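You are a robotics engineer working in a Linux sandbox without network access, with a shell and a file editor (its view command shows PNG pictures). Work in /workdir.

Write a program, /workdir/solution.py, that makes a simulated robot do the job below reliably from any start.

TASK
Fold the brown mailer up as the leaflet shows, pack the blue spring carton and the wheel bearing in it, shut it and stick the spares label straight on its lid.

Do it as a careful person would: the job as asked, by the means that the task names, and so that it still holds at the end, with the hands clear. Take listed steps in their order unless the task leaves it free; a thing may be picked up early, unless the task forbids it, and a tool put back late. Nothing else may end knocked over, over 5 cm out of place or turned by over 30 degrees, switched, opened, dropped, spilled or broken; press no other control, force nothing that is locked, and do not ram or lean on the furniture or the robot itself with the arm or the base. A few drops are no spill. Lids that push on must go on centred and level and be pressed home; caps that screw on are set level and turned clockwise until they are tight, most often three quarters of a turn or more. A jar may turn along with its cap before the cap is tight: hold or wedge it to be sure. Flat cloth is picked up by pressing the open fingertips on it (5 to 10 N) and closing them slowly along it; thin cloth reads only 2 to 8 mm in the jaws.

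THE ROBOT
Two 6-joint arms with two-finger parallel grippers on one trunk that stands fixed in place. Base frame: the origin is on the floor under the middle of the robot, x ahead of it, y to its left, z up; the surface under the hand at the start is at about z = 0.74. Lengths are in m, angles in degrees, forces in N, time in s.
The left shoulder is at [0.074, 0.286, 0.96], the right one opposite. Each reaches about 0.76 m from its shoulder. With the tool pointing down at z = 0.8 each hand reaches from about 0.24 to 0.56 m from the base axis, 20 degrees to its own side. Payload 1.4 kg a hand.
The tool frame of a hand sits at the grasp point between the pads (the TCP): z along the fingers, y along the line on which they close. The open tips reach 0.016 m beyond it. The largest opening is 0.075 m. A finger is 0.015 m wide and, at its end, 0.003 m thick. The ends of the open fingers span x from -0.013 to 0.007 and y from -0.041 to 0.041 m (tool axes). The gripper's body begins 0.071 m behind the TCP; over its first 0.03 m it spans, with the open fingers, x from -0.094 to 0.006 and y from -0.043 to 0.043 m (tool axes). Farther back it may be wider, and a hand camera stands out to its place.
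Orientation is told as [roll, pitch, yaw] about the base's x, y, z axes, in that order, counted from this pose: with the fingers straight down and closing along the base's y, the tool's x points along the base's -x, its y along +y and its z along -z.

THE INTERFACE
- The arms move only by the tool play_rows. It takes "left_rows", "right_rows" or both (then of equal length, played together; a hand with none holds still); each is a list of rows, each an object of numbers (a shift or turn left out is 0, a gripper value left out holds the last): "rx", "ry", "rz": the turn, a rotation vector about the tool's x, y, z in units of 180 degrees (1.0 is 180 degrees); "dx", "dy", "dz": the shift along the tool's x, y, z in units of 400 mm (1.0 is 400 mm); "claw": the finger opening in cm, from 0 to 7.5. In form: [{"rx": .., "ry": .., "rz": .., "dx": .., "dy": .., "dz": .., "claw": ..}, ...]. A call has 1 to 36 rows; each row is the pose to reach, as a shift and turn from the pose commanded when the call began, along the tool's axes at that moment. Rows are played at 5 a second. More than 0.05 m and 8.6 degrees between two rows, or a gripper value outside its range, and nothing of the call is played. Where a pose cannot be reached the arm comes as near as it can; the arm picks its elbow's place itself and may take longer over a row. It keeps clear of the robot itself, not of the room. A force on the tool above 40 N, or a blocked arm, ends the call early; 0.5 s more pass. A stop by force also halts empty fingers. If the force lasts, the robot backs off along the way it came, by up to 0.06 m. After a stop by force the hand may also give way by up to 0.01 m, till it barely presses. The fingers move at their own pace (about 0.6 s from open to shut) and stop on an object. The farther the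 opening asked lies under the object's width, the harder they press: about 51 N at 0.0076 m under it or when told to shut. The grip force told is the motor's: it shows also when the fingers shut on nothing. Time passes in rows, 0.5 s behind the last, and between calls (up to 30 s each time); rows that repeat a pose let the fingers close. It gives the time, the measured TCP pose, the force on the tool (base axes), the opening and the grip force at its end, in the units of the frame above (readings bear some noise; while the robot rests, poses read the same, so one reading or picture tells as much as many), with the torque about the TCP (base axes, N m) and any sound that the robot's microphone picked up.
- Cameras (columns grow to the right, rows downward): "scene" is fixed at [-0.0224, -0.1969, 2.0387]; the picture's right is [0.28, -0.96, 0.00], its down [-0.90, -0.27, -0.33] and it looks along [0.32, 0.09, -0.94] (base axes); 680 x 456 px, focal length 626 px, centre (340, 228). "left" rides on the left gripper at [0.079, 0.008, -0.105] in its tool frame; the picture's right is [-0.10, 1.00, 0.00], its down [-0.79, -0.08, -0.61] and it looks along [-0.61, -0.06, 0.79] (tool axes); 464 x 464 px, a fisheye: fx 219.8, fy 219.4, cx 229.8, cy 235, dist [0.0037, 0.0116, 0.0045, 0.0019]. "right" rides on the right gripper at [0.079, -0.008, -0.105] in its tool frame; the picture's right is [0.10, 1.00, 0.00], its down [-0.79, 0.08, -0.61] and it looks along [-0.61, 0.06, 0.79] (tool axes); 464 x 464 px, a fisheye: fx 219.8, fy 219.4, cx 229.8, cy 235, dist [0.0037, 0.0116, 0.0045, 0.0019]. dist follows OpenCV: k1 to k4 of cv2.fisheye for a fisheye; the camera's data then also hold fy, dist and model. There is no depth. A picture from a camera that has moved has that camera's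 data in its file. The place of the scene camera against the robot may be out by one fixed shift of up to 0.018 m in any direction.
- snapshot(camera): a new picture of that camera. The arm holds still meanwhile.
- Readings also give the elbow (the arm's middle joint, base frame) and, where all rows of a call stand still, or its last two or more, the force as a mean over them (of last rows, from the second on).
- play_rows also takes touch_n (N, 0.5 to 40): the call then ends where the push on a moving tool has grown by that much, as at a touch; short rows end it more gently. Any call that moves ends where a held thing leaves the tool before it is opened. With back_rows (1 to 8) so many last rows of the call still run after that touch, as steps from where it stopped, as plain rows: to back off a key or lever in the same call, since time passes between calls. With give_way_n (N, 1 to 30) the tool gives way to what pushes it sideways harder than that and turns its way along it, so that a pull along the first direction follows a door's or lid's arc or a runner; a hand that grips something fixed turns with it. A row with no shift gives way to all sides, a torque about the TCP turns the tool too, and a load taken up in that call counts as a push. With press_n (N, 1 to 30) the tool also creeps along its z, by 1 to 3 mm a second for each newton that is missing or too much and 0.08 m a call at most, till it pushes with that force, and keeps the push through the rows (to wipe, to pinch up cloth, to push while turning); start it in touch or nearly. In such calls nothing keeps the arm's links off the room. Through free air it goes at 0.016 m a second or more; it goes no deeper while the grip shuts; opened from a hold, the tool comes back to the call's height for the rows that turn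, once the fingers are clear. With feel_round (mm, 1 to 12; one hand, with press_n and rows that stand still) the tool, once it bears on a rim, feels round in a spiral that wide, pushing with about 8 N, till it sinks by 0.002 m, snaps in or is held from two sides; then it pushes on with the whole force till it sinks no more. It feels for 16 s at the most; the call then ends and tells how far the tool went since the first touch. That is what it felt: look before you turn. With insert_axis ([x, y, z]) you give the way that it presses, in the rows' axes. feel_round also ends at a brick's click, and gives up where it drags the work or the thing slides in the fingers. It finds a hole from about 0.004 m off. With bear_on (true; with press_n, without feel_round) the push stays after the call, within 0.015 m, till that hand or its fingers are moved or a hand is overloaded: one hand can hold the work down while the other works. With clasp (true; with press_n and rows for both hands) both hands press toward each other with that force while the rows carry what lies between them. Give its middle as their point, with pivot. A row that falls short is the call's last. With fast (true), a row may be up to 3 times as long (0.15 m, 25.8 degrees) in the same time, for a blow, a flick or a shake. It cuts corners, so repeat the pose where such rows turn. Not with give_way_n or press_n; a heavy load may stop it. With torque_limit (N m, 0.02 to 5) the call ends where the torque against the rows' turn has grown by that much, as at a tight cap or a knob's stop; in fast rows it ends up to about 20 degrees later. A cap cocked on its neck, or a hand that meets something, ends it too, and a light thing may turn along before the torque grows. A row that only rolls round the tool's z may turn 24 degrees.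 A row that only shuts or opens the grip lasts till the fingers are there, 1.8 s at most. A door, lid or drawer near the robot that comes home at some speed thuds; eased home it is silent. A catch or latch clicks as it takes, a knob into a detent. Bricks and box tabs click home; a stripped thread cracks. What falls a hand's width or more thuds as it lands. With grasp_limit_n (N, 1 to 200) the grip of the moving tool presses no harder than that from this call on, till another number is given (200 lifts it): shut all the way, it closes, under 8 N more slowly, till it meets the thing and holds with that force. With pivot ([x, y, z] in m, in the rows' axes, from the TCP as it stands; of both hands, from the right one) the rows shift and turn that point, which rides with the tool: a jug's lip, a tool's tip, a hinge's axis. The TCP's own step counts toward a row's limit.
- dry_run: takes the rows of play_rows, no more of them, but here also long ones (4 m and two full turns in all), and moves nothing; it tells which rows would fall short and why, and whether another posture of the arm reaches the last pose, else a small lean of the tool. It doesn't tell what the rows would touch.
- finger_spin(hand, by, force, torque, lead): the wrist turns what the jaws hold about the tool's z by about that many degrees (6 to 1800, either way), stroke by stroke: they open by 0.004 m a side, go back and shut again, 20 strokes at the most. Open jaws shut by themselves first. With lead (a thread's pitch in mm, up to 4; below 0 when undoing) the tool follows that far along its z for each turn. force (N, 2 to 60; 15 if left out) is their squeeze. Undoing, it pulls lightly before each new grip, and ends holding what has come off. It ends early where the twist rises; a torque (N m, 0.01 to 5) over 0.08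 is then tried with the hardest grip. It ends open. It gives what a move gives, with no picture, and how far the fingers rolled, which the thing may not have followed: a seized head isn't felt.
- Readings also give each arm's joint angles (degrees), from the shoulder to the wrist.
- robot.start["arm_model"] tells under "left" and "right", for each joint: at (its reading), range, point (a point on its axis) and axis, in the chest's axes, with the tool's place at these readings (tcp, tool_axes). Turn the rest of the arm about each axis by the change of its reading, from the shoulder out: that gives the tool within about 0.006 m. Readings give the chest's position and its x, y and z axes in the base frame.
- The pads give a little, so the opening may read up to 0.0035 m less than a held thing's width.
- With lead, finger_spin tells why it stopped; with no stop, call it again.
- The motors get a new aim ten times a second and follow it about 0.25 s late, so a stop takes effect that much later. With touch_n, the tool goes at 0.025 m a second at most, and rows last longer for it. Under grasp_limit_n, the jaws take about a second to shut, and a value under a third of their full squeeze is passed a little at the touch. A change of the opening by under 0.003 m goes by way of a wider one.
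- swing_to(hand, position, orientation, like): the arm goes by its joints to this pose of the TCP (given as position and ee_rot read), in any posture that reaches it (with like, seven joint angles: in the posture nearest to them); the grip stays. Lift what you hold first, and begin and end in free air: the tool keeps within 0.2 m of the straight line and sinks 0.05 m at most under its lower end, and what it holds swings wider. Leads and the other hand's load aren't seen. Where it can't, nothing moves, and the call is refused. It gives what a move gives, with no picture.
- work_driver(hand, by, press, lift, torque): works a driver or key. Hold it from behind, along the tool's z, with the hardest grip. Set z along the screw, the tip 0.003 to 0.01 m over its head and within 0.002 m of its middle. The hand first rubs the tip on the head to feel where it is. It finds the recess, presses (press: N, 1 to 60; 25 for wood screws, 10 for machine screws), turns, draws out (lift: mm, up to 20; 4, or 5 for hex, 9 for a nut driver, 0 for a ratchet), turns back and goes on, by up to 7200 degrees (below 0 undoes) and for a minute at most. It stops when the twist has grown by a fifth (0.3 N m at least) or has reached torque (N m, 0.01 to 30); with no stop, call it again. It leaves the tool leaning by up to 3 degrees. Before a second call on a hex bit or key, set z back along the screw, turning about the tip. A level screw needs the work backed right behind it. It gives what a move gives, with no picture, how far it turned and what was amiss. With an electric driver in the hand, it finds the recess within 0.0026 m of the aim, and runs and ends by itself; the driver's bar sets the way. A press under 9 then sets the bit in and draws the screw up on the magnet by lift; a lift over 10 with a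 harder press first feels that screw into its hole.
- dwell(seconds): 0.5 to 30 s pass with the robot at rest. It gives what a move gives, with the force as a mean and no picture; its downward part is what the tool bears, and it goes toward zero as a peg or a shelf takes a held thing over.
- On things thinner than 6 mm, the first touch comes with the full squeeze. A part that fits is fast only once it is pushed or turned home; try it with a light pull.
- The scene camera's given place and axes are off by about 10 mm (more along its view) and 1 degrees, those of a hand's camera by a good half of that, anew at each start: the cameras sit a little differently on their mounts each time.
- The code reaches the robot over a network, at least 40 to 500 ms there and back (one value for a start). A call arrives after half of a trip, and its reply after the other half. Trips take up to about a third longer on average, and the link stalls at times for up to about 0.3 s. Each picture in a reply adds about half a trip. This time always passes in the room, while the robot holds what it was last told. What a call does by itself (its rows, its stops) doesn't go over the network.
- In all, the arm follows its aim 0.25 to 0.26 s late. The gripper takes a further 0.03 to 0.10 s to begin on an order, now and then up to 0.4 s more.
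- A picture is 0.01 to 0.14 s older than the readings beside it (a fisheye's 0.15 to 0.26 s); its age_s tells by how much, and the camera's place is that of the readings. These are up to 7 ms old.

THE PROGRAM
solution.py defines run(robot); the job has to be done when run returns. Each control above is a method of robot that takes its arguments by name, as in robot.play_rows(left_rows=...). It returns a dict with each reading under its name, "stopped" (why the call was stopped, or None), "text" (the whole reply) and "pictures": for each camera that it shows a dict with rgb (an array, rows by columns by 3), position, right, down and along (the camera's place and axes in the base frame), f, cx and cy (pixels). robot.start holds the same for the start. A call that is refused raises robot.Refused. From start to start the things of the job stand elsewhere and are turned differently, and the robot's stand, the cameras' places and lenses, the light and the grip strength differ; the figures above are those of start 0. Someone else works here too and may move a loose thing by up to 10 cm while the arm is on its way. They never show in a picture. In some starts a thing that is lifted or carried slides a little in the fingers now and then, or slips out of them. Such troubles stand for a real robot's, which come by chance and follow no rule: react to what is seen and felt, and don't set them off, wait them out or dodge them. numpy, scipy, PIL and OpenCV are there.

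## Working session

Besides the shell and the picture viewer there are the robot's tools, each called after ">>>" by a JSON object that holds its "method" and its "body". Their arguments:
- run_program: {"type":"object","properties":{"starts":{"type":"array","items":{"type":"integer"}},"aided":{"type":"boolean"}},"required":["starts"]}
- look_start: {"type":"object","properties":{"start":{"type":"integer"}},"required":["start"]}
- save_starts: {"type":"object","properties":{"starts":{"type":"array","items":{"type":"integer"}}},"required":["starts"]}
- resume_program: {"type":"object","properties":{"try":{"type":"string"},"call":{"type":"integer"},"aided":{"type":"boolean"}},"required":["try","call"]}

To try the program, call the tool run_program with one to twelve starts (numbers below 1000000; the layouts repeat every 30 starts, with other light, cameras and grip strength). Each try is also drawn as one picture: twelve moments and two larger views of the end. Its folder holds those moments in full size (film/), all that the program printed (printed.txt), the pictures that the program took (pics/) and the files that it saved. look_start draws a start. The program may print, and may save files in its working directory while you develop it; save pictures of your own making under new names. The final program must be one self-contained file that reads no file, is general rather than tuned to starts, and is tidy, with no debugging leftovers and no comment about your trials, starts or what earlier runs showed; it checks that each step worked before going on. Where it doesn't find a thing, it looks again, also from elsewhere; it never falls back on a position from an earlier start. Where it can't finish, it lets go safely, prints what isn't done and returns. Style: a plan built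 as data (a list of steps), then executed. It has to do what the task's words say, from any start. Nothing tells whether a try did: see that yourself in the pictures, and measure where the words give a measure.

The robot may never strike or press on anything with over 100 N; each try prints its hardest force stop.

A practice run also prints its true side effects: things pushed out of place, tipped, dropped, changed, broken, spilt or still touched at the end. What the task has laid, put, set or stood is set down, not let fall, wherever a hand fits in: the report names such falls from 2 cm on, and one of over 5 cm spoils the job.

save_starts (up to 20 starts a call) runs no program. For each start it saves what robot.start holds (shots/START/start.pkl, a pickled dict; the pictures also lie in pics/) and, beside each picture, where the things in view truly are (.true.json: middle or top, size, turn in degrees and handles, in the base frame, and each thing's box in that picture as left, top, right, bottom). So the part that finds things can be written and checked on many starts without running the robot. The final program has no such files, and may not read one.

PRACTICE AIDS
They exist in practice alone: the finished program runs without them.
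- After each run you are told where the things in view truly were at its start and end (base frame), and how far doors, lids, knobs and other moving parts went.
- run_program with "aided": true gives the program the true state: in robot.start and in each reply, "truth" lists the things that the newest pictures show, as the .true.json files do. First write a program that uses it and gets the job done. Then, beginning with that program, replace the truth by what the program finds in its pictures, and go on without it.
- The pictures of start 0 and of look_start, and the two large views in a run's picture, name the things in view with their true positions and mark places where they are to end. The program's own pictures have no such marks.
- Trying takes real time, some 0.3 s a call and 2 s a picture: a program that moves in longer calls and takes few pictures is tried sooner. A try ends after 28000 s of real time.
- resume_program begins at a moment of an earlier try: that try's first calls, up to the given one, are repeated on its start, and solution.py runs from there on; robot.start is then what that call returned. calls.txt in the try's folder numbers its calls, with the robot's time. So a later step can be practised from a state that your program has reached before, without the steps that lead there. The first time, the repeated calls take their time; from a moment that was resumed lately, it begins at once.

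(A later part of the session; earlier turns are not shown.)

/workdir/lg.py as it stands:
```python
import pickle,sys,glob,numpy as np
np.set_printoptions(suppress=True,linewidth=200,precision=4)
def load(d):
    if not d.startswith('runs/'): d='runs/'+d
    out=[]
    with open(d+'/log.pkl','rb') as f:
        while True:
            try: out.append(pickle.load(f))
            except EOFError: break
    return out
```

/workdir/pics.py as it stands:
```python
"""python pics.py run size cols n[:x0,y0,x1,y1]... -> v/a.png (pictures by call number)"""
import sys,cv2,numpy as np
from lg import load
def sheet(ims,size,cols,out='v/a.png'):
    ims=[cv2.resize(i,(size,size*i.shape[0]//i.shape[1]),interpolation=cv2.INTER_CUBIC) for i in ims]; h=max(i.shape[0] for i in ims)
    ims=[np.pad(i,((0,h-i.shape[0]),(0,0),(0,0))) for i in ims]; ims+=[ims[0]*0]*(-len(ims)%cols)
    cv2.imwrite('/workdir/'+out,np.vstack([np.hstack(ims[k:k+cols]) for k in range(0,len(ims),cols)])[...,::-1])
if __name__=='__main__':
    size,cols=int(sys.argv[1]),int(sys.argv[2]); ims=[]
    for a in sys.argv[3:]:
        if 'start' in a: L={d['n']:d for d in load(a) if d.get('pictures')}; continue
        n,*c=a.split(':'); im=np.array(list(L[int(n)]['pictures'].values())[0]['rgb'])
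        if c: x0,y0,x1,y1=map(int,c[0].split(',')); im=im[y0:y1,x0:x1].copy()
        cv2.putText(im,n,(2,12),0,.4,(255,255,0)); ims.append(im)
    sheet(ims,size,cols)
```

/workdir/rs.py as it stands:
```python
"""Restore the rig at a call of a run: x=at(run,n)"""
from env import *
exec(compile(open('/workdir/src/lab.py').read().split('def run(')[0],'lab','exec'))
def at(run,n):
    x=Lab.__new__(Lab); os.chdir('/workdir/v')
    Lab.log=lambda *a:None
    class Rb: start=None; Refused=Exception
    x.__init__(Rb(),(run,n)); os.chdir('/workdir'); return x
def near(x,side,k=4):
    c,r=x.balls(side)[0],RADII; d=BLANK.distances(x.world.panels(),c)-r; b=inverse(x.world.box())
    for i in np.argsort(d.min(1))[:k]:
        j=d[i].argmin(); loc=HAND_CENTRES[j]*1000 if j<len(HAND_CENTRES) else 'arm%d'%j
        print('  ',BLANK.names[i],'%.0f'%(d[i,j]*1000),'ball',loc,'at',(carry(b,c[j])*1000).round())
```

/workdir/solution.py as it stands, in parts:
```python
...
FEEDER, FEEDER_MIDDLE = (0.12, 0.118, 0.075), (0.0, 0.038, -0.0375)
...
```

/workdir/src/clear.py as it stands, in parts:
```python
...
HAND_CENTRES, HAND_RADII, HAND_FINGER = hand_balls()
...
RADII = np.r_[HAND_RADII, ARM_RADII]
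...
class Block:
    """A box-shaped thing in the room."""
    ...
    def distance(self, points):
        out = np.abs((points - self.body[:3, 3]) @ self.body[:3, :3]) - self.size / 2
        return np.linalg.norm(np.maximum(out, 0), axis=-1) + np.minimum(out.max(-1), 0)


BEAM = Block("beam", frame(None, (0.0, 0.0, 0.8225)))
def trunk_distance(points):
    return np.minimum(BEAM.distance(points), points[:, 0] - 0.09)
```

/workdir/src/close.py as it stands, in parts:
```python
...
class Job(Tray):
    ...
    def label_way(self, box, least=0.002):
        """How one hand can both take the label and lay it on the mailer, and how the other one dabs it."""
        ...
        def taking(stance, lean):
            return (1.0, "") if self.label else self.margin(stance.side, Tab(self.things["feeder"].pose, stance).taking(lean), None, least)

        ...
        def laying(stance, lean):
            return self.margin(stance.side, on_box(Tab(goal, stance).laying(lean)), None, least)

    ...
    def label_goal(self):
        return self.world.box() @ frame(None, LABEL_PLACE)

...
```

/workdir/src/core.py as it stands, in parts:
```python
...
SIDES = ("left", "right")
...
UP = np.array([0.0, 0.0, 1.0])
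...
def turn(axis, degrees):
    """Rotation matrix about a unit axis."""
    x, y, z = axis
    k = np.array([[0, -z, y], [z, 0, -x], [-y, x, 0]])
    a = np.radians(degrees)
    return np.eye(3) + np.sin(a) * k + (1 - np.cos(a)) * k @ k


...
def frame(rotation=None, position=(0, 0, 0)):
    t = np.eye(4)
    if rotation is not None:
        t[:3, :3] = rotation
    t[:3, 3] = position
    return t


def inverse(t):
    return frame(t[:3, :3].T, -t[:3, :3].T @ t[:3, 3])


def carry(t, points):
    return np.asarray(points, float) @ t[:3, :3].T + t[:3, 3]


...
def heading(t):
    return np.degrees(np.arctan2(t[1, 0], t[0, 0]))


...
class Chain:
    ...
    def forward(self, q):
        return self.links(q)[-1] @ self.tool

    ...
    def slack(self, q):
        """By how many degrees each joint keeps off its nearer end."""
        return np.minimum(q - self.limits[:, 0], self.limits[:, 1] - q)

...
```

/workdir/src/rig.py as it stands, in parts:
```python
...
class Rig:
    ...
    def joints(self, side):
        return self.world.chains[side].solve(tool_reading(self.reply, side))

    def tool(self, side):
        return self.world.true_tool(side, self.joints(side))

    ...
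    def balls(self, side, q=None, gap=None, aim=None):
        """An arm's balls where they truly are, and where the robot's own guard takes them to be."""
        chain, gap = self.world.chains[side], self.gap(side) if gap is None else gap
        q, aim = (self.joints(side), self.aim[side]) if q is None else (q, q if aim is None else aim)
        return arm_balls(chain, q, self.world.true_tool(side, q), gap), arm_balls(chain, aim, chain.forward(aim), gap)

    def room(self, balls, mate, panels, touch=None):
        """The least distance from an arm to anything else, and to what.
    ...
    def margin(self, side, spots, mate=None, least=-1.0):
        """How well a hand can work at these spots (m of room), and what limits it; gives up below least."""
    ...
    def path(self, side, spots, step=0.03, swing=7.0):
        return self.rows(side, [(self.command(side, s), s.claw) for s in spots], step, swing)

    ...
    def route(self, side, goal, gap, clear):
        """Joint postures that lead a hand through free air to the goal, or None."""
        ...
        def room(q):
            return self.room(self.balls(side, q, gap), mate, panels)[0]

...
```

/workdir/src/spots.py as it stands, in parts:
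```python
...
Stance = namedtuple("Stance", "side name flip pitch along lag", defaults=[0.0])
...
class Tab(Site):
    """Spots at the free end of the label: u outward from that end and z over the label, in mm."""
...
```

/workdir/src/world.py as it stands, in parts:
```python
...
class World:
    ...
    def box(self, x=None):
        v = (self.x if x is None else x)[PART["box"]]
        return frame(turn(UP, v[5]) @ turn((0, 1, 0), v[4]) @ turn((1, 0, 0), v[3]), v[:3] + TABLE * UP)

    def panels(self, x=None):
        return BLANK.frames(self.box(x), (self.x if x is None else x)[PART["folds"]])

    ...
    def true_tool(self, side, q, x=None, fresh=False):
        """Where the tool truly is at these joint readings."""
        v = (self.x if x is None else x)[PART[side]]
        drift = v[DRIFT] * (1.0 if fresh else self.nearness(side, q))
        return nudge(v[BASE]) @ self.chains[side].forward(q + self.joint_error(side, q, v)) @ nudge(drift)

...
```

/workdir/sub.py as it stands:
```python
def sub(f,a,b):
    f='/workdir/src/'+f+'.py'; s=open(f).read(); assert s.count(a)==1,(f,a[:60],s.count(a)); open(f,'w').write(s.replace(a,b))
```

View /workdir/runs/069_start262/film.png

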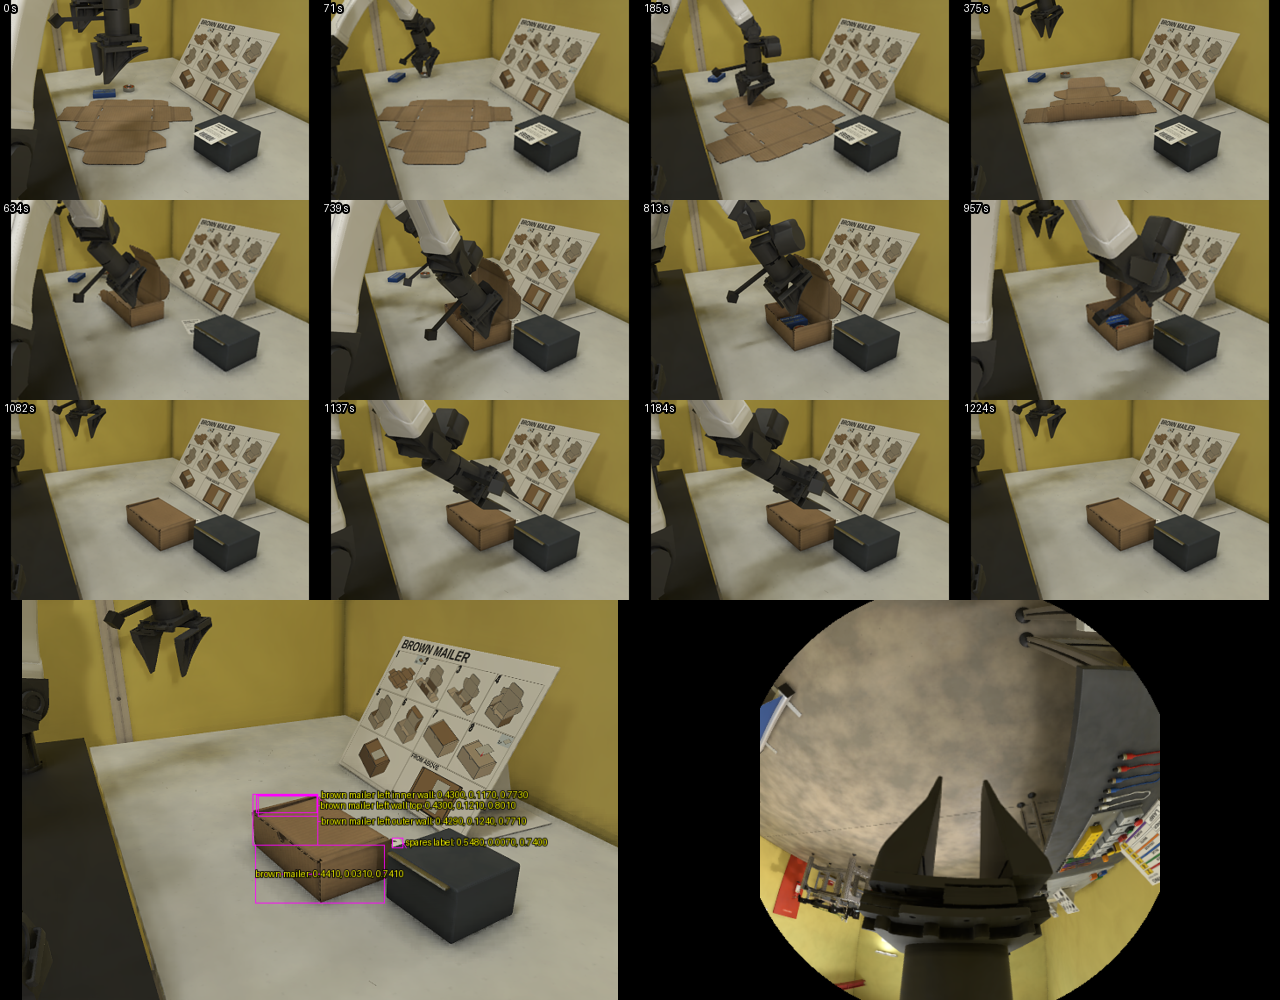

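```bash
cd /workdir && grep -E "^(19[5-9]|20[0-9]|21[0-6]) " runs/069_start262/notes.txt | cut -c1-130; cat > v/t63.py <<'E'
import sys; sys.path.insert(0,'/workdir')
from rs import *
import lg
L=lg.load('069_start262')
for d in L:
    if 195<=d['n']<=216 and d['what']=='play_rows': print(d['n'],d['right_position'],[t['centre'] for t in d.get('truth',[]) if t['name']=='spares label'])
x=at('069_start262',248); y=at('069_start262',252)
goal=y.aim['right']
for clear in (0.03,0.014,0.005):
    legs=x.route('right',goal,0.0,clear); print(clear,legs and np.round(legs))
    if legs:
        q=x.joints('right')
        for g in legs:
            for s in np.linspace(0,1,14):
                p=q+s*(g-q); print(x.world.true_tool('right',p)[:3,3].round(3),'%.3f %s'%x.room(x.balls('right',p,0),x.balls('left'),x.world.panels()))
            q=g
        break
print(x.things['feeder'].pose[:3,3],heading(x.things['feeder'].pose))
z=at('069_start262',249); print(z.tool('right')[:3,3], z.room(z.balls('right'),None,z.world.panels()))
E
python v/t63.py
```

```text
195 raise_b R[37 -43 70]g0/43F[5 8 0]
197 raise_b L[-31 -106 112]g2/56F[-1 2 2] fw=86 bw=137 l=12 tf=1 lbe=-2
198 dwell bw=138 lbe=-5
199 leave_b L[-31 60 197]g2/56F[0 0 -2] bw=84 l=2 tf=20 lbe=-1 rfe=-9 box 412 187 -16
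200 leave_b L[-31 41 180]g2/56F[0 -1 7] bw=82 l=4 tf=68
201 leave_b L[-31 55 192]g2/56F[0 -1 0] tf=42
202 leave_b L[-57 35 218]g36/0F[0 2 0] l=1 tf=30
204 look s 227 0.99 2 dbox -9 2 0.7
204 ## t468 bring the right side within reach
204 chose present (0.40 0.18 -84) 12 right lid wing
204 chose front_hold (left front wall -1 -35 -55 0.0) 9 trunk
206 look l 126 0.93 7 [0 -2 0] dbox -8 3 0.8
207 grasp L[-55 -58 33]g30/0F[1 -1 1] rfe=-8 rbe=-2
208 grasp L[-54 -58 33]g2/55F[0 0 2] bw=80
209 hold_do L[-55 -57 32]g2/56F[-2 -2 12]
210 look s 178 0.98 1 dbox -9 2 0.7
211 shift_b L[-74 21 33]g2/56F[-1 -1 1] fw=87 bw=78 box 410 178 -85
212 hold_do L[-57 -56 32]g2/56F[0 1 8]
213 look s 226 1.00 1 dbox -8 4 0.3
213 ## t486 fold the right front ear in
213 chose front_hold (left front wall -1 -35 -55 0.0) 29 left front ear
214 hold_do L[-55 -58 32]g2/56F[1 0 9]
216 look r 128 0.96 2 [0 1 0] dbox -8 4 0.3
195 [0.4348, 0.1466, 0.8374] [[0.5, -0.156, 0.815]]
196 [-0.0361, -0.6097, 0.9618] [[0.5, -0.156, 0.815]]
197 [-0.036, -0.6086, 0.961] [[0.5, -0.156, 0.815]]
199 [-0.036, -0.6081, 0.961] [[0.5, -0.156, 0.815]]
200 [-0.0361, -0.6081, 0.961] [[0.5, -0.156, 0.815]]
201 [-0.0361, -0.6081, 0.961] [[0.5, -0.156, 0.815]]
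202 [-0.036, -0.608, 0.9612] [[0.5, -0.156, 0.815]]
203 [-0.0361, -0.608, 0.9612] [[0.5, -0.156, 0.815]]
205 [-0.036, -0.608, 0.9613] [[0.5, -0.156, 0.815]]
207 [-0.036, -0.6079, 0.9613] [[0.5, -0.156, 0.815]]
208 [-0.036, -0.6079, 0.9613] [[0.5, -0.156, 0.815]]
209 [-0.036, -0.6079, 0.9613] [[0.5, -0.156, 0.815]]
211 [-0.036, -0.6079, 0.9613] [[0.5, -0.156, 0.815]]
212 [-0.036, -0.6079, 0.9613] [[0.5, -0.156, 0.815]]
214 [-0.036, -0.6079, 0.9613] [[0.5, -0.156, 0.815]]
215 [0.3154, 0.0548, 0.7922] [[0.548, 0.007, 0.74]]
0.03 [[ 22.  28. 131. -28.  70.  38.]]
[-0.039 -0.6    0.957] -0.204 trunk
[ 0.019 -0.629  0.94 ] -0.142 trunk
[ 0.085 -0.645  0.924] -0.075 trunk
[ 0.154 -0.647  0.909] -0.007 trunk
[ 0.223 -0.634  0.894] 0.038 trunk
[ 0.29  -0.606  0.88 ] 0.080 trunk
[ 0.351 -0.564  0.867] 0.108 trunk
[ 0.403 -0.509  0.855] 0.099 table
[ 0.443 -0.444  0.844] 0.089 table
[ 0.469 -0.371  0.834] 0.079 table
[ 0.48  -0.293  0.825] 0.070 table
[ 0.475 -0.214  0.817] -0.006 feeder
[ 0.454 -0.137  0.81 ] 0.004 feeder
[ 0.418 -0.065  0.804] 0.022 right inner wall
[ 0.4928 -0.1502  0.815 ] -84.44480979918062
[ 0.4795 -0.2238  0.8186] (np.float64(0.003486548704141586), 'feeder')
```

```bash
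cd /workdir && sed -n '/^class Site/,/def scooping/p' src/spots.py; python - <<'E'
from sub import sub
sub('clear','''    return np.minimum(BEAM.distance(points), points[:, 0] - 0.09)''','''    return np.minimum(BEAM.distance(points), np.maximum(points[:, 0] - 0.09, np.abs(points[:, 1]) - 0.36))''')
sub('rig','''        chain, q, out = self.world.chains[side], self.aim[side], []
        for goal, claw in aims:
            goal = np.clip(goal, chain.limits[:, 0] + 1, chain.limits[:, 1] - 1)
''','''        chain, q = self.world.chains[side], self.world.chains[side].within(self.aim[side], 1)
        out = [(chain.forward(q), None)] if chain.slack(self.aim[side]).min() < 0.5 else []
        for goal, claw in aims:
            goal = chain.within(goal, 1)
''')
sub('rig','''            return np.clip(q, chain.limits[:, 0] + 4, chain.limits[:, 1] - 4)
''','''            return chain.within(q, 4)
''')
sub('core','''    def spare(self, q):''','''    def within(self, q, slack):
        return np.clip(q, self.limits[:, 0] + slack, self.limits[:, 1] - slack)

    def spare(self, q):''')
E
grep -E "^(47[6-9]|48[0-9]|50[0-9]|51[0-9]|52[0-2]) " runs/069_start219/notes.txt | cut -c1-140; cat > v/t64.py <<'E'
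import sys; sys.path.insert(0,'/workdir')
from rs import *
import lg
for run,ns in (('069_start219',(479,481,482,492,494,506,508,512)),('069_start9',(432,434,436,440))):
  for n in ns:
    x=at(run,n); ch=x.world.chains['right']; a=x.balls('left')[1]; b=x.balls('right')[1]
    up=np.linspace(b[-1],ch.points[1],8); up=np.vstack([up,ch.points[0],ch.points[0]*(1,1,0)+(0,0,.9)])
    d=cdist(a,up)-RADII[:,None]; i,j=np.unravel_index(d.argmin(),d.shape)
    d2=cdist(a,b)-RADII[:,None]-RADII
    print(run,n,x.joints('left').round(),'up %.3f ball %d/%d at'%(d.min(),i-len(HAND_RADII),j),a[i].round(3),up[j].round(3),'fore %.3f'%d2.min(),'beam %.3f'%(BEAM.distance(a)-RADII).min())
print(ch.points)
E
python v/t64.py
```

```text
class Site:
    """Spots at a crease that lies on the table: u outward from it and z up, in mm.

    The stance tells which finger is the outer one, how the hand is pitched and where along the crease it works.
    """

    def __init__(self, box, stance):
        k = BLANK.index[stance.name]
        self.box, self.stance = box, stance
        across = stance.flip * BLANK.runs[k]
        self.frame = box @ frame(np.c_[np.cross(across, UP), across, UP], BLANK.pivots[k] * (1, 1, 0))

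    def spot(self, u, z, lean=0.0, finger=0, gap=0.0, push=(0, 0), claw=None, folds=None, touch=None):
        """The middle of the fingertips, or the outer (1) or inner (-1) one, at u and z."""
        flip, pitch, along = self.stance[2:5]
        axes = turn((1, 0, 0), -flip * lean) @ attitude(pitch=pitch)
        point = np.array([0.004, flip * finger * gap / 2000, TIP])
        pose = self.frame @ frame(axes, np.array([along, flip * u, z]) / 1000 - axes @ point)
        return Spot(pose, point, self.frame[:3, :3] @ (0, flip * push[0], push[1]),
                    None if claw is None else claw / 1000, self.box, folds, touch or (self.stance.name,))

    def on(self, angle, radius=DEEP, press=0.0, claw=None, folds=None):
        """The fingers along the flap as it stands at this angle."""
        cos, sin = cos_sin(angle)
        return self.spot(radius * cos, 1.5 + radius * sin, 90 - angle, push=(0, -press), claw=claw,
                         folds={self.stance.name: angle} if folds is None else folds)

    def prising(self, height, roll, gap, press=0.0, claw=None):
        return self.spot(LENGTH[self.stance.name] - 68, 3 + height, -roll, -1, gap, (0, -press), claw)

    def scooping(self, inside, height, push=0.0):
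476 look l 0 0.00 0 LOST [0 0 0]
476 see feeder l NO
477 see feeder s [-12. -6.] -0
478 TIGHT l 1 joint 6 take_label
479 !! left hand row 3 (row 3: the arm would meet the other arm; short by 0.0
479 take_la L[408 -255 139]g30/0F[-3 0 1] lwt=80
480 look l 0 0.00 0 LOST [0 0 0]
480 see feeder l [-11. -6.] -0
480 TIGHT l 1 joint 6 trace
481 !! left hand row 1 (row 1: the arm would meet the other arm; short by 0.0
481 trace L[408 -254 139]g30/0F[-2 0 0]
481 TIGHT l -7 trunk trace
482 !! left hand row 1 (row 1: the arm would meet the other arm; short by 0.0
482 trace L[408 -254 139]g30/0F[-1 -1 1]
482 TIGHT l -2 trunk trace
483 trace L[428 -223 101]g30/0F[-14 -3 7]
484 take_la L[420 -227 86]g0/40F[3 1 -1]
484 TIGHT l 0 joint 6 take_label
485 take_la L[409 -254 154]g0/41F[1 0 0]
487 look s 136 0.99 0
487 ## t1088 take the label
487 chose label_way ((left label 1 65 20 0.0) 54 44 195) 0 joint 6
489 look l 0 0.00 0 LOST [0 0 0]
489 see feeder l NO
500 look s 135 0.99 0
500 ## t1113 Trouble while trying to take the label: it didn't take
501 back_of L[-43 -43 162]g0/40F[1 -1 0] low=89 lwt=82 liw=97
503 look s 137 0.99 0
503 see feeder s [-12. -6.] -1
503 see leaflet s (0.64 0.04 -3)
503 ## t1118 take the label
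503 chose label_way ((left label 1 65 20 0.0) 54 44 195) 1 corner grip
505 look l 0 0.00 0 LOST [0 0 0]
505 see feeder l [-10. -7.] 0
505 TIGHT l 0 joint 6 take_label
506 !! left hand row 6 (row 6: the arm would meet the robot's body; short by
506 take_la L[411 -249 92]g30/0F[-7 -1 3] lwt=80 liw=99
507 look l 0 0.00 0 LOST [0 0 0]
507 see feeder l NO
507 TIGHT l 0 joint 6 trace
508 !! left hand row 1 (row 1: the arm would meet the robot's body; short by
508 trace L[411 -250 93]g30/0F[-2 0 1]
508 TIGHT l -1 trunk trace
509 trace L[416 -233 71]g30/0F[-4 -1 2]
510 trace L[419 -228 74]g30/0F[-10 -4 3]
511 take_la L[421 -222 90]g0/54F[4 1 0]
511 TIGHT l 0 joint 6 take_label
512 !! left hand row 10 (row 10: the arm would meet the other arm; short by 0
512 take_la L[411 -246 118]g0/53F[1 1 -1]
514 look s 126 0.98 0
514 ## t1142 lay the label on the lid
514 chose label_way ((left label 1 65 20 0.0) 46 44 195) 1 corner grip
516 look l 68 0.97 0 [0 0 0] dbox -8 -5 -0.6
517 trace L[-3 -34 136]g0/53F[0 0 2] lwt=82 liw=97
518 trace L[-3 -32 132]g0/53F[0 -1 1]
519 trace L[-2 -32 131]g0/53F[-1 0 1]
519 TIGHT l 1 left outer wall trace
520 trace L[2 -25 111]g0/53F[-3 -3 9] box 434 30 -85
521 look s 115 0.99 0 dbox -8 -5 -0.8
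521 label seen [-32. 0.] -10.7 agree 0.51 score 0.42 true [-10. 3. 26.] -0.7
069_start219 479 [ 72.  66.  73. -36.  85. 117.] up 0.033 ball -1/7 at [ 0.131 -0.304  0.953] [ 0.078 -0.292  0.96 ] fore 0.209 beam 0.023
069_start219 481 [ 72.  66.  73. -36.  85. 117.] up 0.033 ball -1/7 at [ 0.131 -0.304  0.953] [ 0.078 -0.292  0.96 ] fore 0.208 beam 0.023
069_start219 482 [ 72.  66.  73. -36.  85. 117.] up 0.033 ball -1/7 at [ 0.131 -0.304  0.953] [ 0.078 -0.292  0.96 ] fore 0.208 beam 0.023
069_start219 492 [ 72.  66.  72. -34.  84. 117.] up 0.034 ball -1/7 at [ 0.132 -0.305  0.953] [ 0.078 -0.292  0.96 ] fore 0.208 beam 0.022
069_start219 494 [ 72.  66.  72. -34.  84. 117.] up 0.034 ball -1/7 at [ 0.132 -0.305  0.953] [ 0.078 -0.292  0.96 ] fore 0.209 beam 0.022
069_start219 506 [ 71.  74.  68. -39.  85. 117.] up 0.055 ball -1/9 at [ 0.137 -0.307  0.906] [ 0.06 -0.3   0.9 ] fore 0.233 beam 0.011
069_start219 508 [ 72.  74.  68. -39.  85. 117.] up 0.055 ball -1/9 at [ 0.136 -0.307  0.907] [ 0.06 -0.3   0.9 ] fore 0.232 beam 0.011
069_start219 512 [ 71.  70.  70. -37.  85. 117.] up 0.047 ball -1/7 at [ 0.139 -0.307  0.932] [ 0.078 -0.292  0.96 ] fore 0.222 beam 0.023
069_start9 432 [ 71.  62.  73. -31.  86. 115.] up 0.042 ball -1/6 at [ 0.144 -0.304  0.976] [ 0.084 -0.301  0.997] fore 0.099 beam 0.043
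069_start9 434 [ 70.  58.  81. -35.  85. 116.] up 0.038 ball -1/6 at [ 0.141 -0.285  0.986] [ 0.084 -0.301  0.997] fore 0.096 beam 0.044
069_start9 436 [ 71.  56.  77. -29.  85. 117.] up 0.031 ball -1/5 at [ 0.137 -0.295  1.014] [ 0.089 -0.307  1.034] fore 0.068 beam 0.061
069_start9 440 [ 71.  62.  73. -31.  86. 116.] up 0.041 ball -1/6 at [ 0.144 -0.304  0.977] [ 0.084 -0.301  0.997] fore 0.099 beam 0.042
[array([ 0.0599, -0.3   ,  0.919 ]), array([ 0.0792, -0.2949,  0.9599]), array([ 0.13  , -0.2816,  1.2186]), array([ 0.3731, -0.218 ,  1.1961]), array([ 0.4126, -0.2077,  1.1228]), array([ 0.375 , -0.2177,  1.0868])]
```

```bash
cd /workdir && python - <<'E'
from sub import sub
sub('clear','''def trunk_distance(points):
    return np.minimum(BEAM.distance(points), np.maximum(points[:, 0] - 0.09, np.abs(points[:, 1]) - 0.36))''','''def trunk_distance(points):
    """The distance from the beam, the shoulders that stand on it, and what is between them."""
    x, y, z = points[:, 0], np.abs(points[:, 1]), points[:, 2]
    shoulders = np.linalg.norm([x - 0.06, y - 0.3, np.maximum(z - 1.0, 0)], axis=0) - 0.06
    return np.min([BEAM.distance(points), shoulders, np.maximum(x - 0.09, y - 0.3)], 0)''')
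E
cat > v/t65.py <<'E'
import sys; sys.path.insert(0,'/workdir')
from rs import *
x=at('069_start9',431); F=x.things['feeder'].pose; box=x.world.box(); goal=x.label_goal()
print(F[:3,3],heading(F),box[:3,3],heading(box))
def yawed(spots,label,st,yaw):
    piv=carry(Tab(label,st).frame,(st.along/1000,-st.flip*0.01,0)); M=frame(None,piv)@frame(turn(UP,yaw))@frame(None,-piv)
    for s in spots: s.pose=M@s.pose
    return spots
res=[]
for side,flip,lean,pitch,yaw in product(SIDES,(1,-1),(25,36,45,54,65,80),range(-90,91,15),range(-90,91,15)):
  for along in (0,20,-20):
    st=Stance(side,'label',flip,pitch,along)
    sp=yawed(Tab(F,st).taking(lean),F,st,yaw)
    m=x.margin(side,[sp[3]],None,0.003)
    if m[0]<0.003: continue
    m=x.margin(side,sp,None,0.0)
    if m[0]<0.003: continue
    sp=yawed(Tab(goal,st).laying(min(lean,60)),goal,st,yaw)
    l=x.margin(side,sp,None,-0.05)
    res.append((side,flip,lean,pitch,yaw,along,round(m[0]*1000),m[1],round(l[0]*1000),l[1]))
print(len(res))
from collections import Counter
print(Counter((r[0],r[1],r[4]) for r in res))
for r in sorted(res,key=lambda r:-min(r[6],r[8]))[:25]: print(r)
print()
for r in sorted(res,key=lambda r:(abs(r[4]),-r[2]))[:25]: print(r)
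E
time python v/t65.py
```

```text
[ 0.2832 -0.4318  0.815 ] -97.49067407178714 [0.4268 0.0287 0.74  ] -80.36470921411856
274
Counter({('right', 1, -90): 30, ('right', 1, -75): 29, ('right', 1, -60): 27, ('right', 1, -45): 25, ('right', 1, -30): 25, ('right', -1, 60): 22, ('right', -1, 75): 19, ('right', 1, -15): 18, ('right', -1, 45): 16, ('right', -1, 90): 14, ('right', -1, 30): 11, ('left', -1, -90): 7, ('right', -1, 15): 6, ('left', -1, -30): 4, ('right', -1, 0): 4, ('left', -1, -45): 3, ('left', -1, -60): 3, ('left', -1, -75): 3, ('left', -1, -15): 2, ('right', 1, 0): 2, ('right', -1, -90): 2, ('left', 1, -30): 1, ('left', 1, -15): 1})
('right', -1, 25, 0, 45, -20, 19, 'feeder', 32, 'tuck flap')
('right', -1, 25, 0, 60, 0, 19, 'feeder', 33, 'tuck flap')
('right', -1, 25, 0, 60, 20, 19, 'feeder', 33, 'tuck flap')
('right', -1, 25, 0, 60, -20, 19, 'feeder', 33, 'tuck flap')
('right', -1, 36, 0, 60, -20, 19, 'feeder', 31, 'tuck flap')
('right', -1, 25, 0, 45, 0, 18, 'trunk', 32, 'tuck flap')
('right', -1, 25, 15, 45, 0, 18, 'feeder', 32, 'tuck flap')
('right', -1, 25, 15, 45, 20, 18, 'feeder', 32, 'tuck flap')
('right', -1, 25, 15, 45, -20, 18, 'feeder', 32, 'tuck flap')
('right', -1, 25, -15, 60, 0, 17, 'trunk', 33, 'tuck flap')
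('right', -1, 25, -15, 60, -20, 17, 'trunk', 33, 'tuck flap')
('right', -1, 25, 0, 75, 0, 17, 'feeder', 35, 'tuck flap')
('right', -1, 25, 0, 75, 20, 17, 'feeder', 35, 'tuck flap')
('right', -1, 25, 0, 75, -20, 17, 'feeder', 35, 'tuck flap')
('right', -1, 36, 0, 60, 0, 17, 'trunk', 31, 'tuck flap')
('right', -1, 25, -15, 75, 0, 16, 'trunk', 34, 'tuck flap')
('right', -1, 25, -15, 75, -20, 16, 'trunk', 34, 'tuck flap')
('right', -1, 25, 0, 45, 20, 16, 'trunk', 32, 'tuck flap')
('right', -1, 25, 30, 30, -20, 16, 'trunk', 29, 'tuck flap')
('right', -1, 25, -15, 60, 20, 15, 'trunk', 33, 'tuck flap')
('right', -1, 25, -15, 75, 20, 15, 'trunk', 34, 'tuck flap')
('right', -1, 25, -15, 90, 0, 15, 'trunk', 36, 'tuck flap')
('right', -1, 25, -15, 90, 20, 15, 'trunk', 36, 'tuck flap')
('right', -1, 25, -15, 90, -20, 15, 'trunk', 36, 'tuck flap')
('right', -1, 25, 15, 30, -20, 15, 'trunk', 31, 'tuck flap')

('right', 1, 25, 60, 0, 20, 4, 'trunk', -75, 'joint 4')
('right', 1, 25, 75, 0, 20, 3, 'table', -105, 'joint 4')
('right', -1, 25, -15, 0, 20, 5, 'joint 3', -32, 'joint 6')
('right', -1, 25, 0, 0, 0, 7, 'trunk', -16, 'joint 6')
('right', -1, 25, 0, 0, 20, 5, 'trunk', -10, 'joint 6')
('right', -1, 25, 0, 0, -20, 7, 'trunk', -21, 'joint 6')
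('left', 1, 54, 60, -15, 20, 3, 'trunk', -3, 'left outer wall')
('right', 1, 54, 75, -15, 20, 3, 'table', -119, 'joint 4')
('right', 1, 45, 45, -15, -20, 5, 'joint 3', -59, 'joint 4')
('right', 1, 45, 60, -15, 0, 6, 'feeder', -91, 'joint 4')
('right', 1, 45, 60, -15, 20, 12, 'feeder', -92, 'joint 4')
('left', -1, 36, -75, -15, -20, 5, 'trunk', 9, 'front wall')
('right', 1, 36, 45, -15, 0, 11, 'trunk', -59, 'joint 4')
('right', 1, 36, 45, -15, 20, 14, 'trunk', -61, 'joint 4')
('right', 1, 36, 45, -15, -20, 8, 'trunk', -57, 'joint 4')
('right', 1, 36, 60, -15, 0, 8, 'feeder', -87, 'joint 4')
('right', 1, 36, 60, -15, 20, 12, 'feeder', -88, 'joint 4')
('left', -1, 25, -75, -15, -20, 7, 'full stretch', 19, 'front wall')
('right', 1, 25, 30, -15, 0, 9, 'joint 3', -34, 'joint 4')
('right', 1, 25, 30, -15, 20, 15, 'joint 3', -35, 'joint 4')
('right', 1, 25, 30, -15, -20, 4, 'joint 3', -33, 'joint 4')
('right', 1, 25, 45, -15, 0, 15, 'feeder', -59, 'joint 4')
('right', 1, 25, 45, -15, 20, 15, 'feeder', -60, 'joint 4')
('right', 1, 25, 45, -15, -20, 14, 'trunk', -58, 'joint 4')
('right', 1, 25, 60, -15, 0, 8, 'feeder', -85, 'joint 4')
real	0m26.462s
user	0m26.454s
sys	0m0.044s
```

```bash
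cd /workdir; grep -E "take_la|label seen|look" runs/069_start244/notes.txt | tail -12 | cut -c1-120; python - <<'E'
import sys; sys.path.insert(0,'/workdir')
import lg,cv2,numpy as np
from pics import sheet
ims=[]
for run,a,b in (('069_start244',440,456),('069_start219',505,522)):
    for d in lg.load(run):
        if a<=d['n']<=b and d.get('pictures'):
            im=np.array(list(d['pictures'].values())[0]['rgb'])
            if im.shape[1]>600: im=im[0:456,110:566].copy()
            cv2.putText(im,str(d['n']),(2,14),0,.5,(255,255,0)); ims.append(im)
sheet(ims,450,4)
E
```

```text
440 look r 113 0.99 1 [0 0 0] dbox -16 5 1.3
444 take_la R[391 -155 84]g0/54F[-2 0 1]
445 take_la R[407 -184 157]g0/54F[1 0 -1] l=88
447 look s 88 0.99 0 dbox -16 5 1.2
449 look r 132 0.99 2 [1 -1 0]
454 look s 73 0.99 0
454 label seen [2. -2.] -1.9 agree 0.89 score 0.24 None
456 look l 86 0.96 2 [-1 11 1] dbox -26 2 0.5
465 look s 119 0.99 11 dbox -16 4 1.2
489 look s 136 0.99 0 dbox -15 4 1.2
489 label seen [4. -6.] 2.1 agree 0.90 score 0.73 true [2. -4. -2.] -0.1
490 look s 137 0.99 0 dbox -15 4 1.2
```

View /workdir/v/a.png

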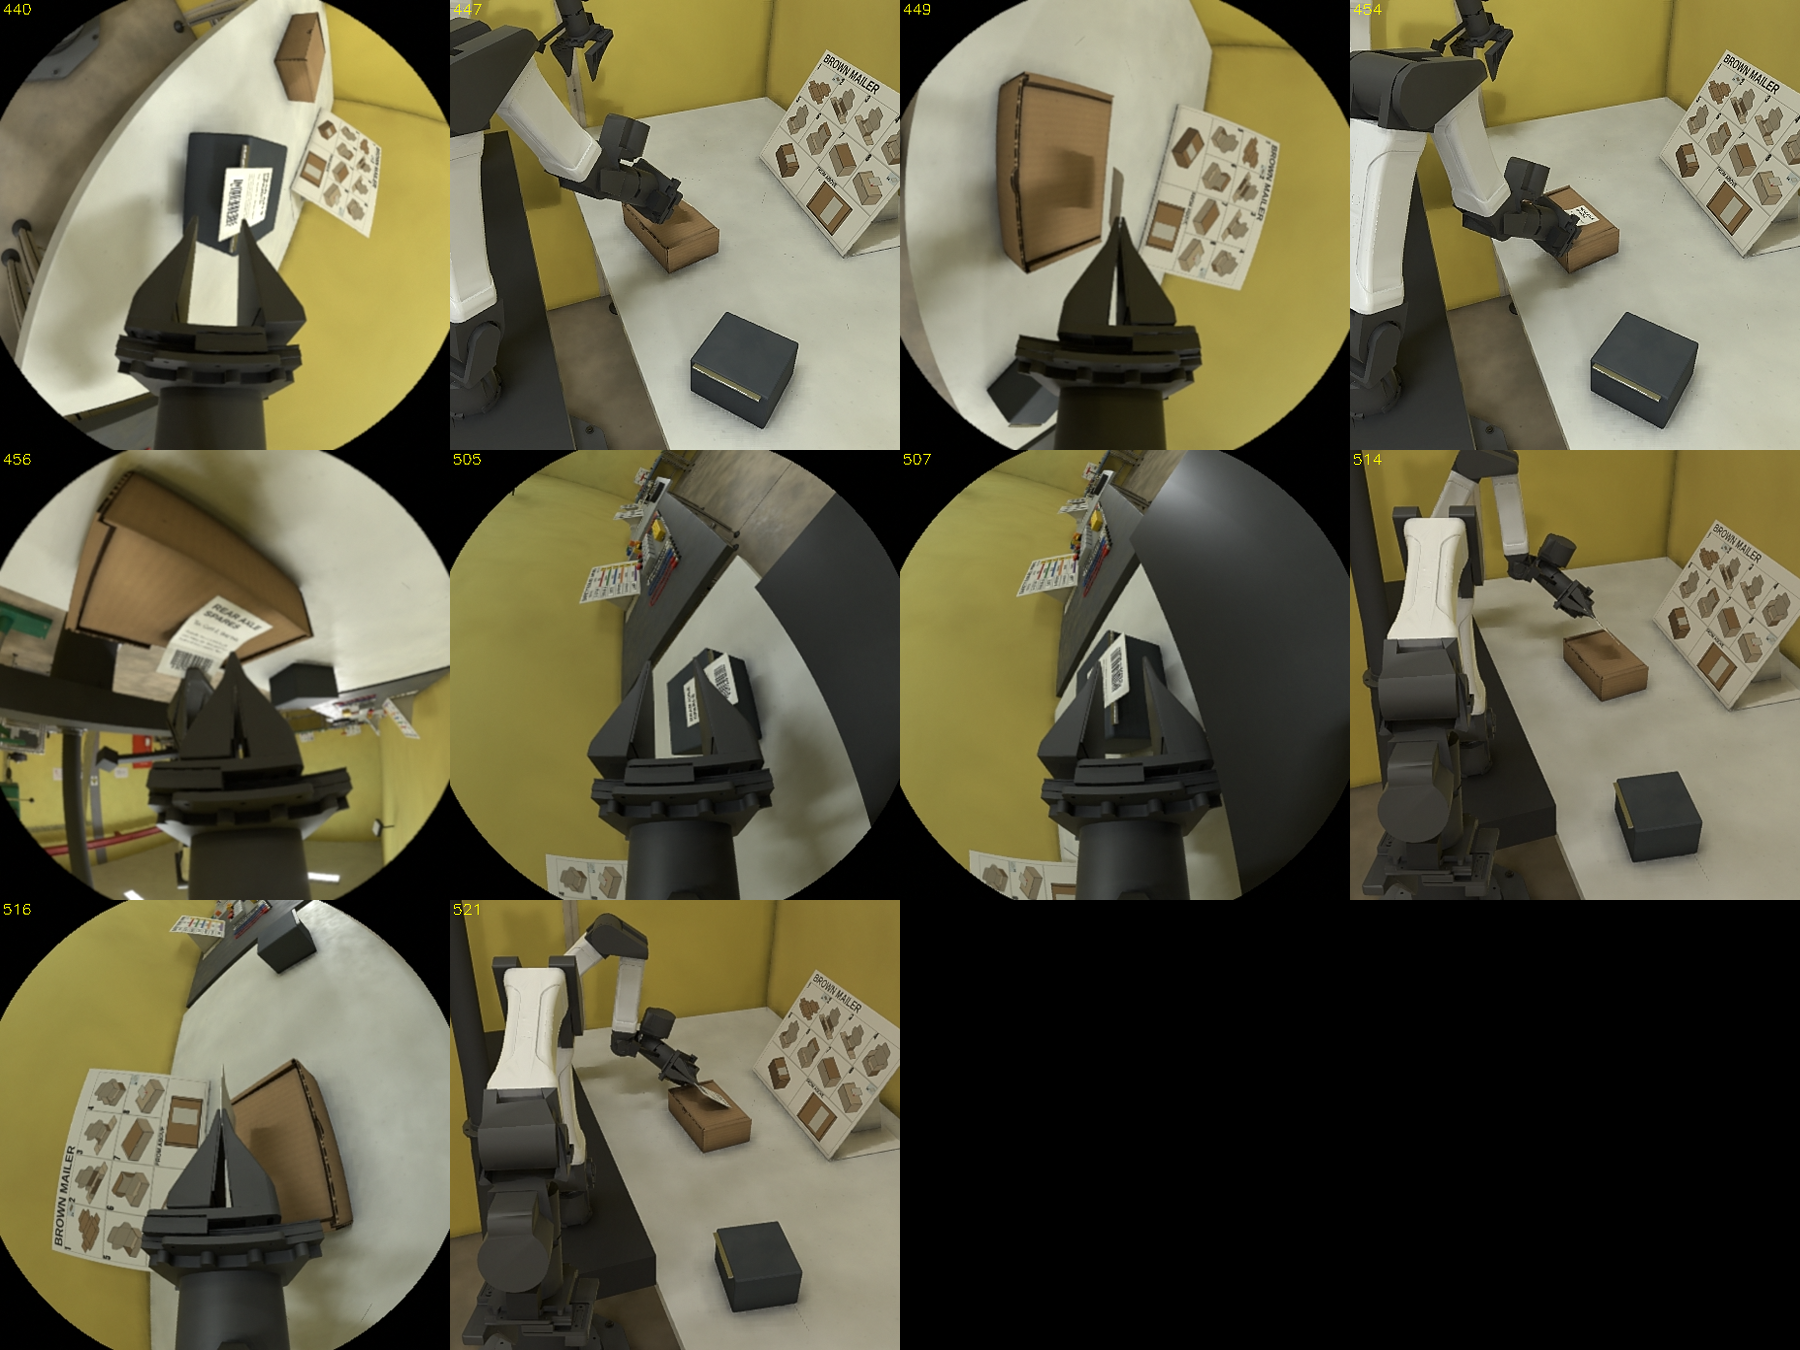

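```bash
cd /workdir && cat > v/t66.py <<'E'
import sys; sys.path.insert(0,'/workdir')
from rs import *
x=at('069_start9',431); F=x.things['feeder'].pose; box=x.world.box()
for d,side in ((0,0),(0.02,0),(0.04,0),(0.03,-0.025),(0,-0.04),(0.03,0.025)):
  for t in (0,-20,20):
    mid=frame(None,FEEDER_MIDDLE)
    G=F@frame(None,(side,d,0))@mid@frame(turn(UP,t))@inverse(mid)
    x.things['feeder']=Block('feeder',G)
    w,r=x.label_way(box,-0.008)
    print(d,side,t,G[:2,3].round(3),round(heading(G)),w and (w.stance[0],*w.stance[2:5],*w[1:]),round(r[0]*1000),r[1])
E
time python v/t66.py
```

```text
0 0 0 [ 0.283 -0.432] -97 None -8 none
0 0 -20 [ 0.287 -0.419] -117 ('right', 1, 30, 0, 36, 52, -20) 8 other arm
0 0 20 [ 0.284 -0.445] -77 ('right', -1, 45, 0, 36, 52, -20) -7 joint 4
0.02 0 0 [ 0.303 -0.434] -97 ('left', -1, -65, -20, 36, 52, 195) 0 trunk
0.02 0 -20 [ 0.307 -0.422] -117 ('right', 1, 30, 0, 46, 52, -20) 8 other arm
0.02 0 20 [ 0.304 -0.448] -77 ('right', -1, 15, 0, 36, 52, -20) 1 trunk
0.04 0 0 [ 0.323 -0.437] -97 ('right', -1, 45, 0, 36, 52, -20) 5 trunk
0.04 0 -20 [ 0.327 -0.424] -117 ('right', 1, 30, 0, 54, 52, -20) 8 other arm
0.04 0 20 [ 0.323 -0.45 ] -77 ('right', -1, 30, 0, 46, 52, -20) 13 other arm
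0.03 -0.025 0 [ 0.316 -0.411] -97 ('right', -1, 60, 0, 36, 52, -20) 1 trunk
0.03 -0.025 -20 [ 0.32  -0.398] -117 ('right', 1, 15, 0, 36, 52, -20) 9 joint 3
0.03 -0.025 20 [ 0.317 -0.424] -77 ('right', -1, 30, 0, 46, 52, -20) 8 trunk
0 -0.04 0 [ 0.288 -0.392] -97 ('left', 1, 65, 20, 54, 44, 195) -6 trunk
0 -0.04 -20 [ 0.292 -0.38 ] -117 ('right', 1, 30, 0, 36, 52, -20) 8 other arm
0 -0.04 20 [ 0.289 -0.405] -77 ('right', -1, 45, 0, 36, 52, -20) -1 trunk
0.03 0.025 0 [ 0.31 -0.46] -97 ('left', 1, 58, 20, 54, 44, 195) -2 joint 6
0.03 0.025 -20 [ 0.314 -0.448] -117 ('right', 1, 30, 0, 36, 52, -20) 8 other arm
0.03 0.025 20 [ 0.31  -0.474] -77 ('right', -1, 30, 0, 36, 52, -20) 7 trunk
real	0m28.525s
user	0m28.512s
sys	0m0.096s
```

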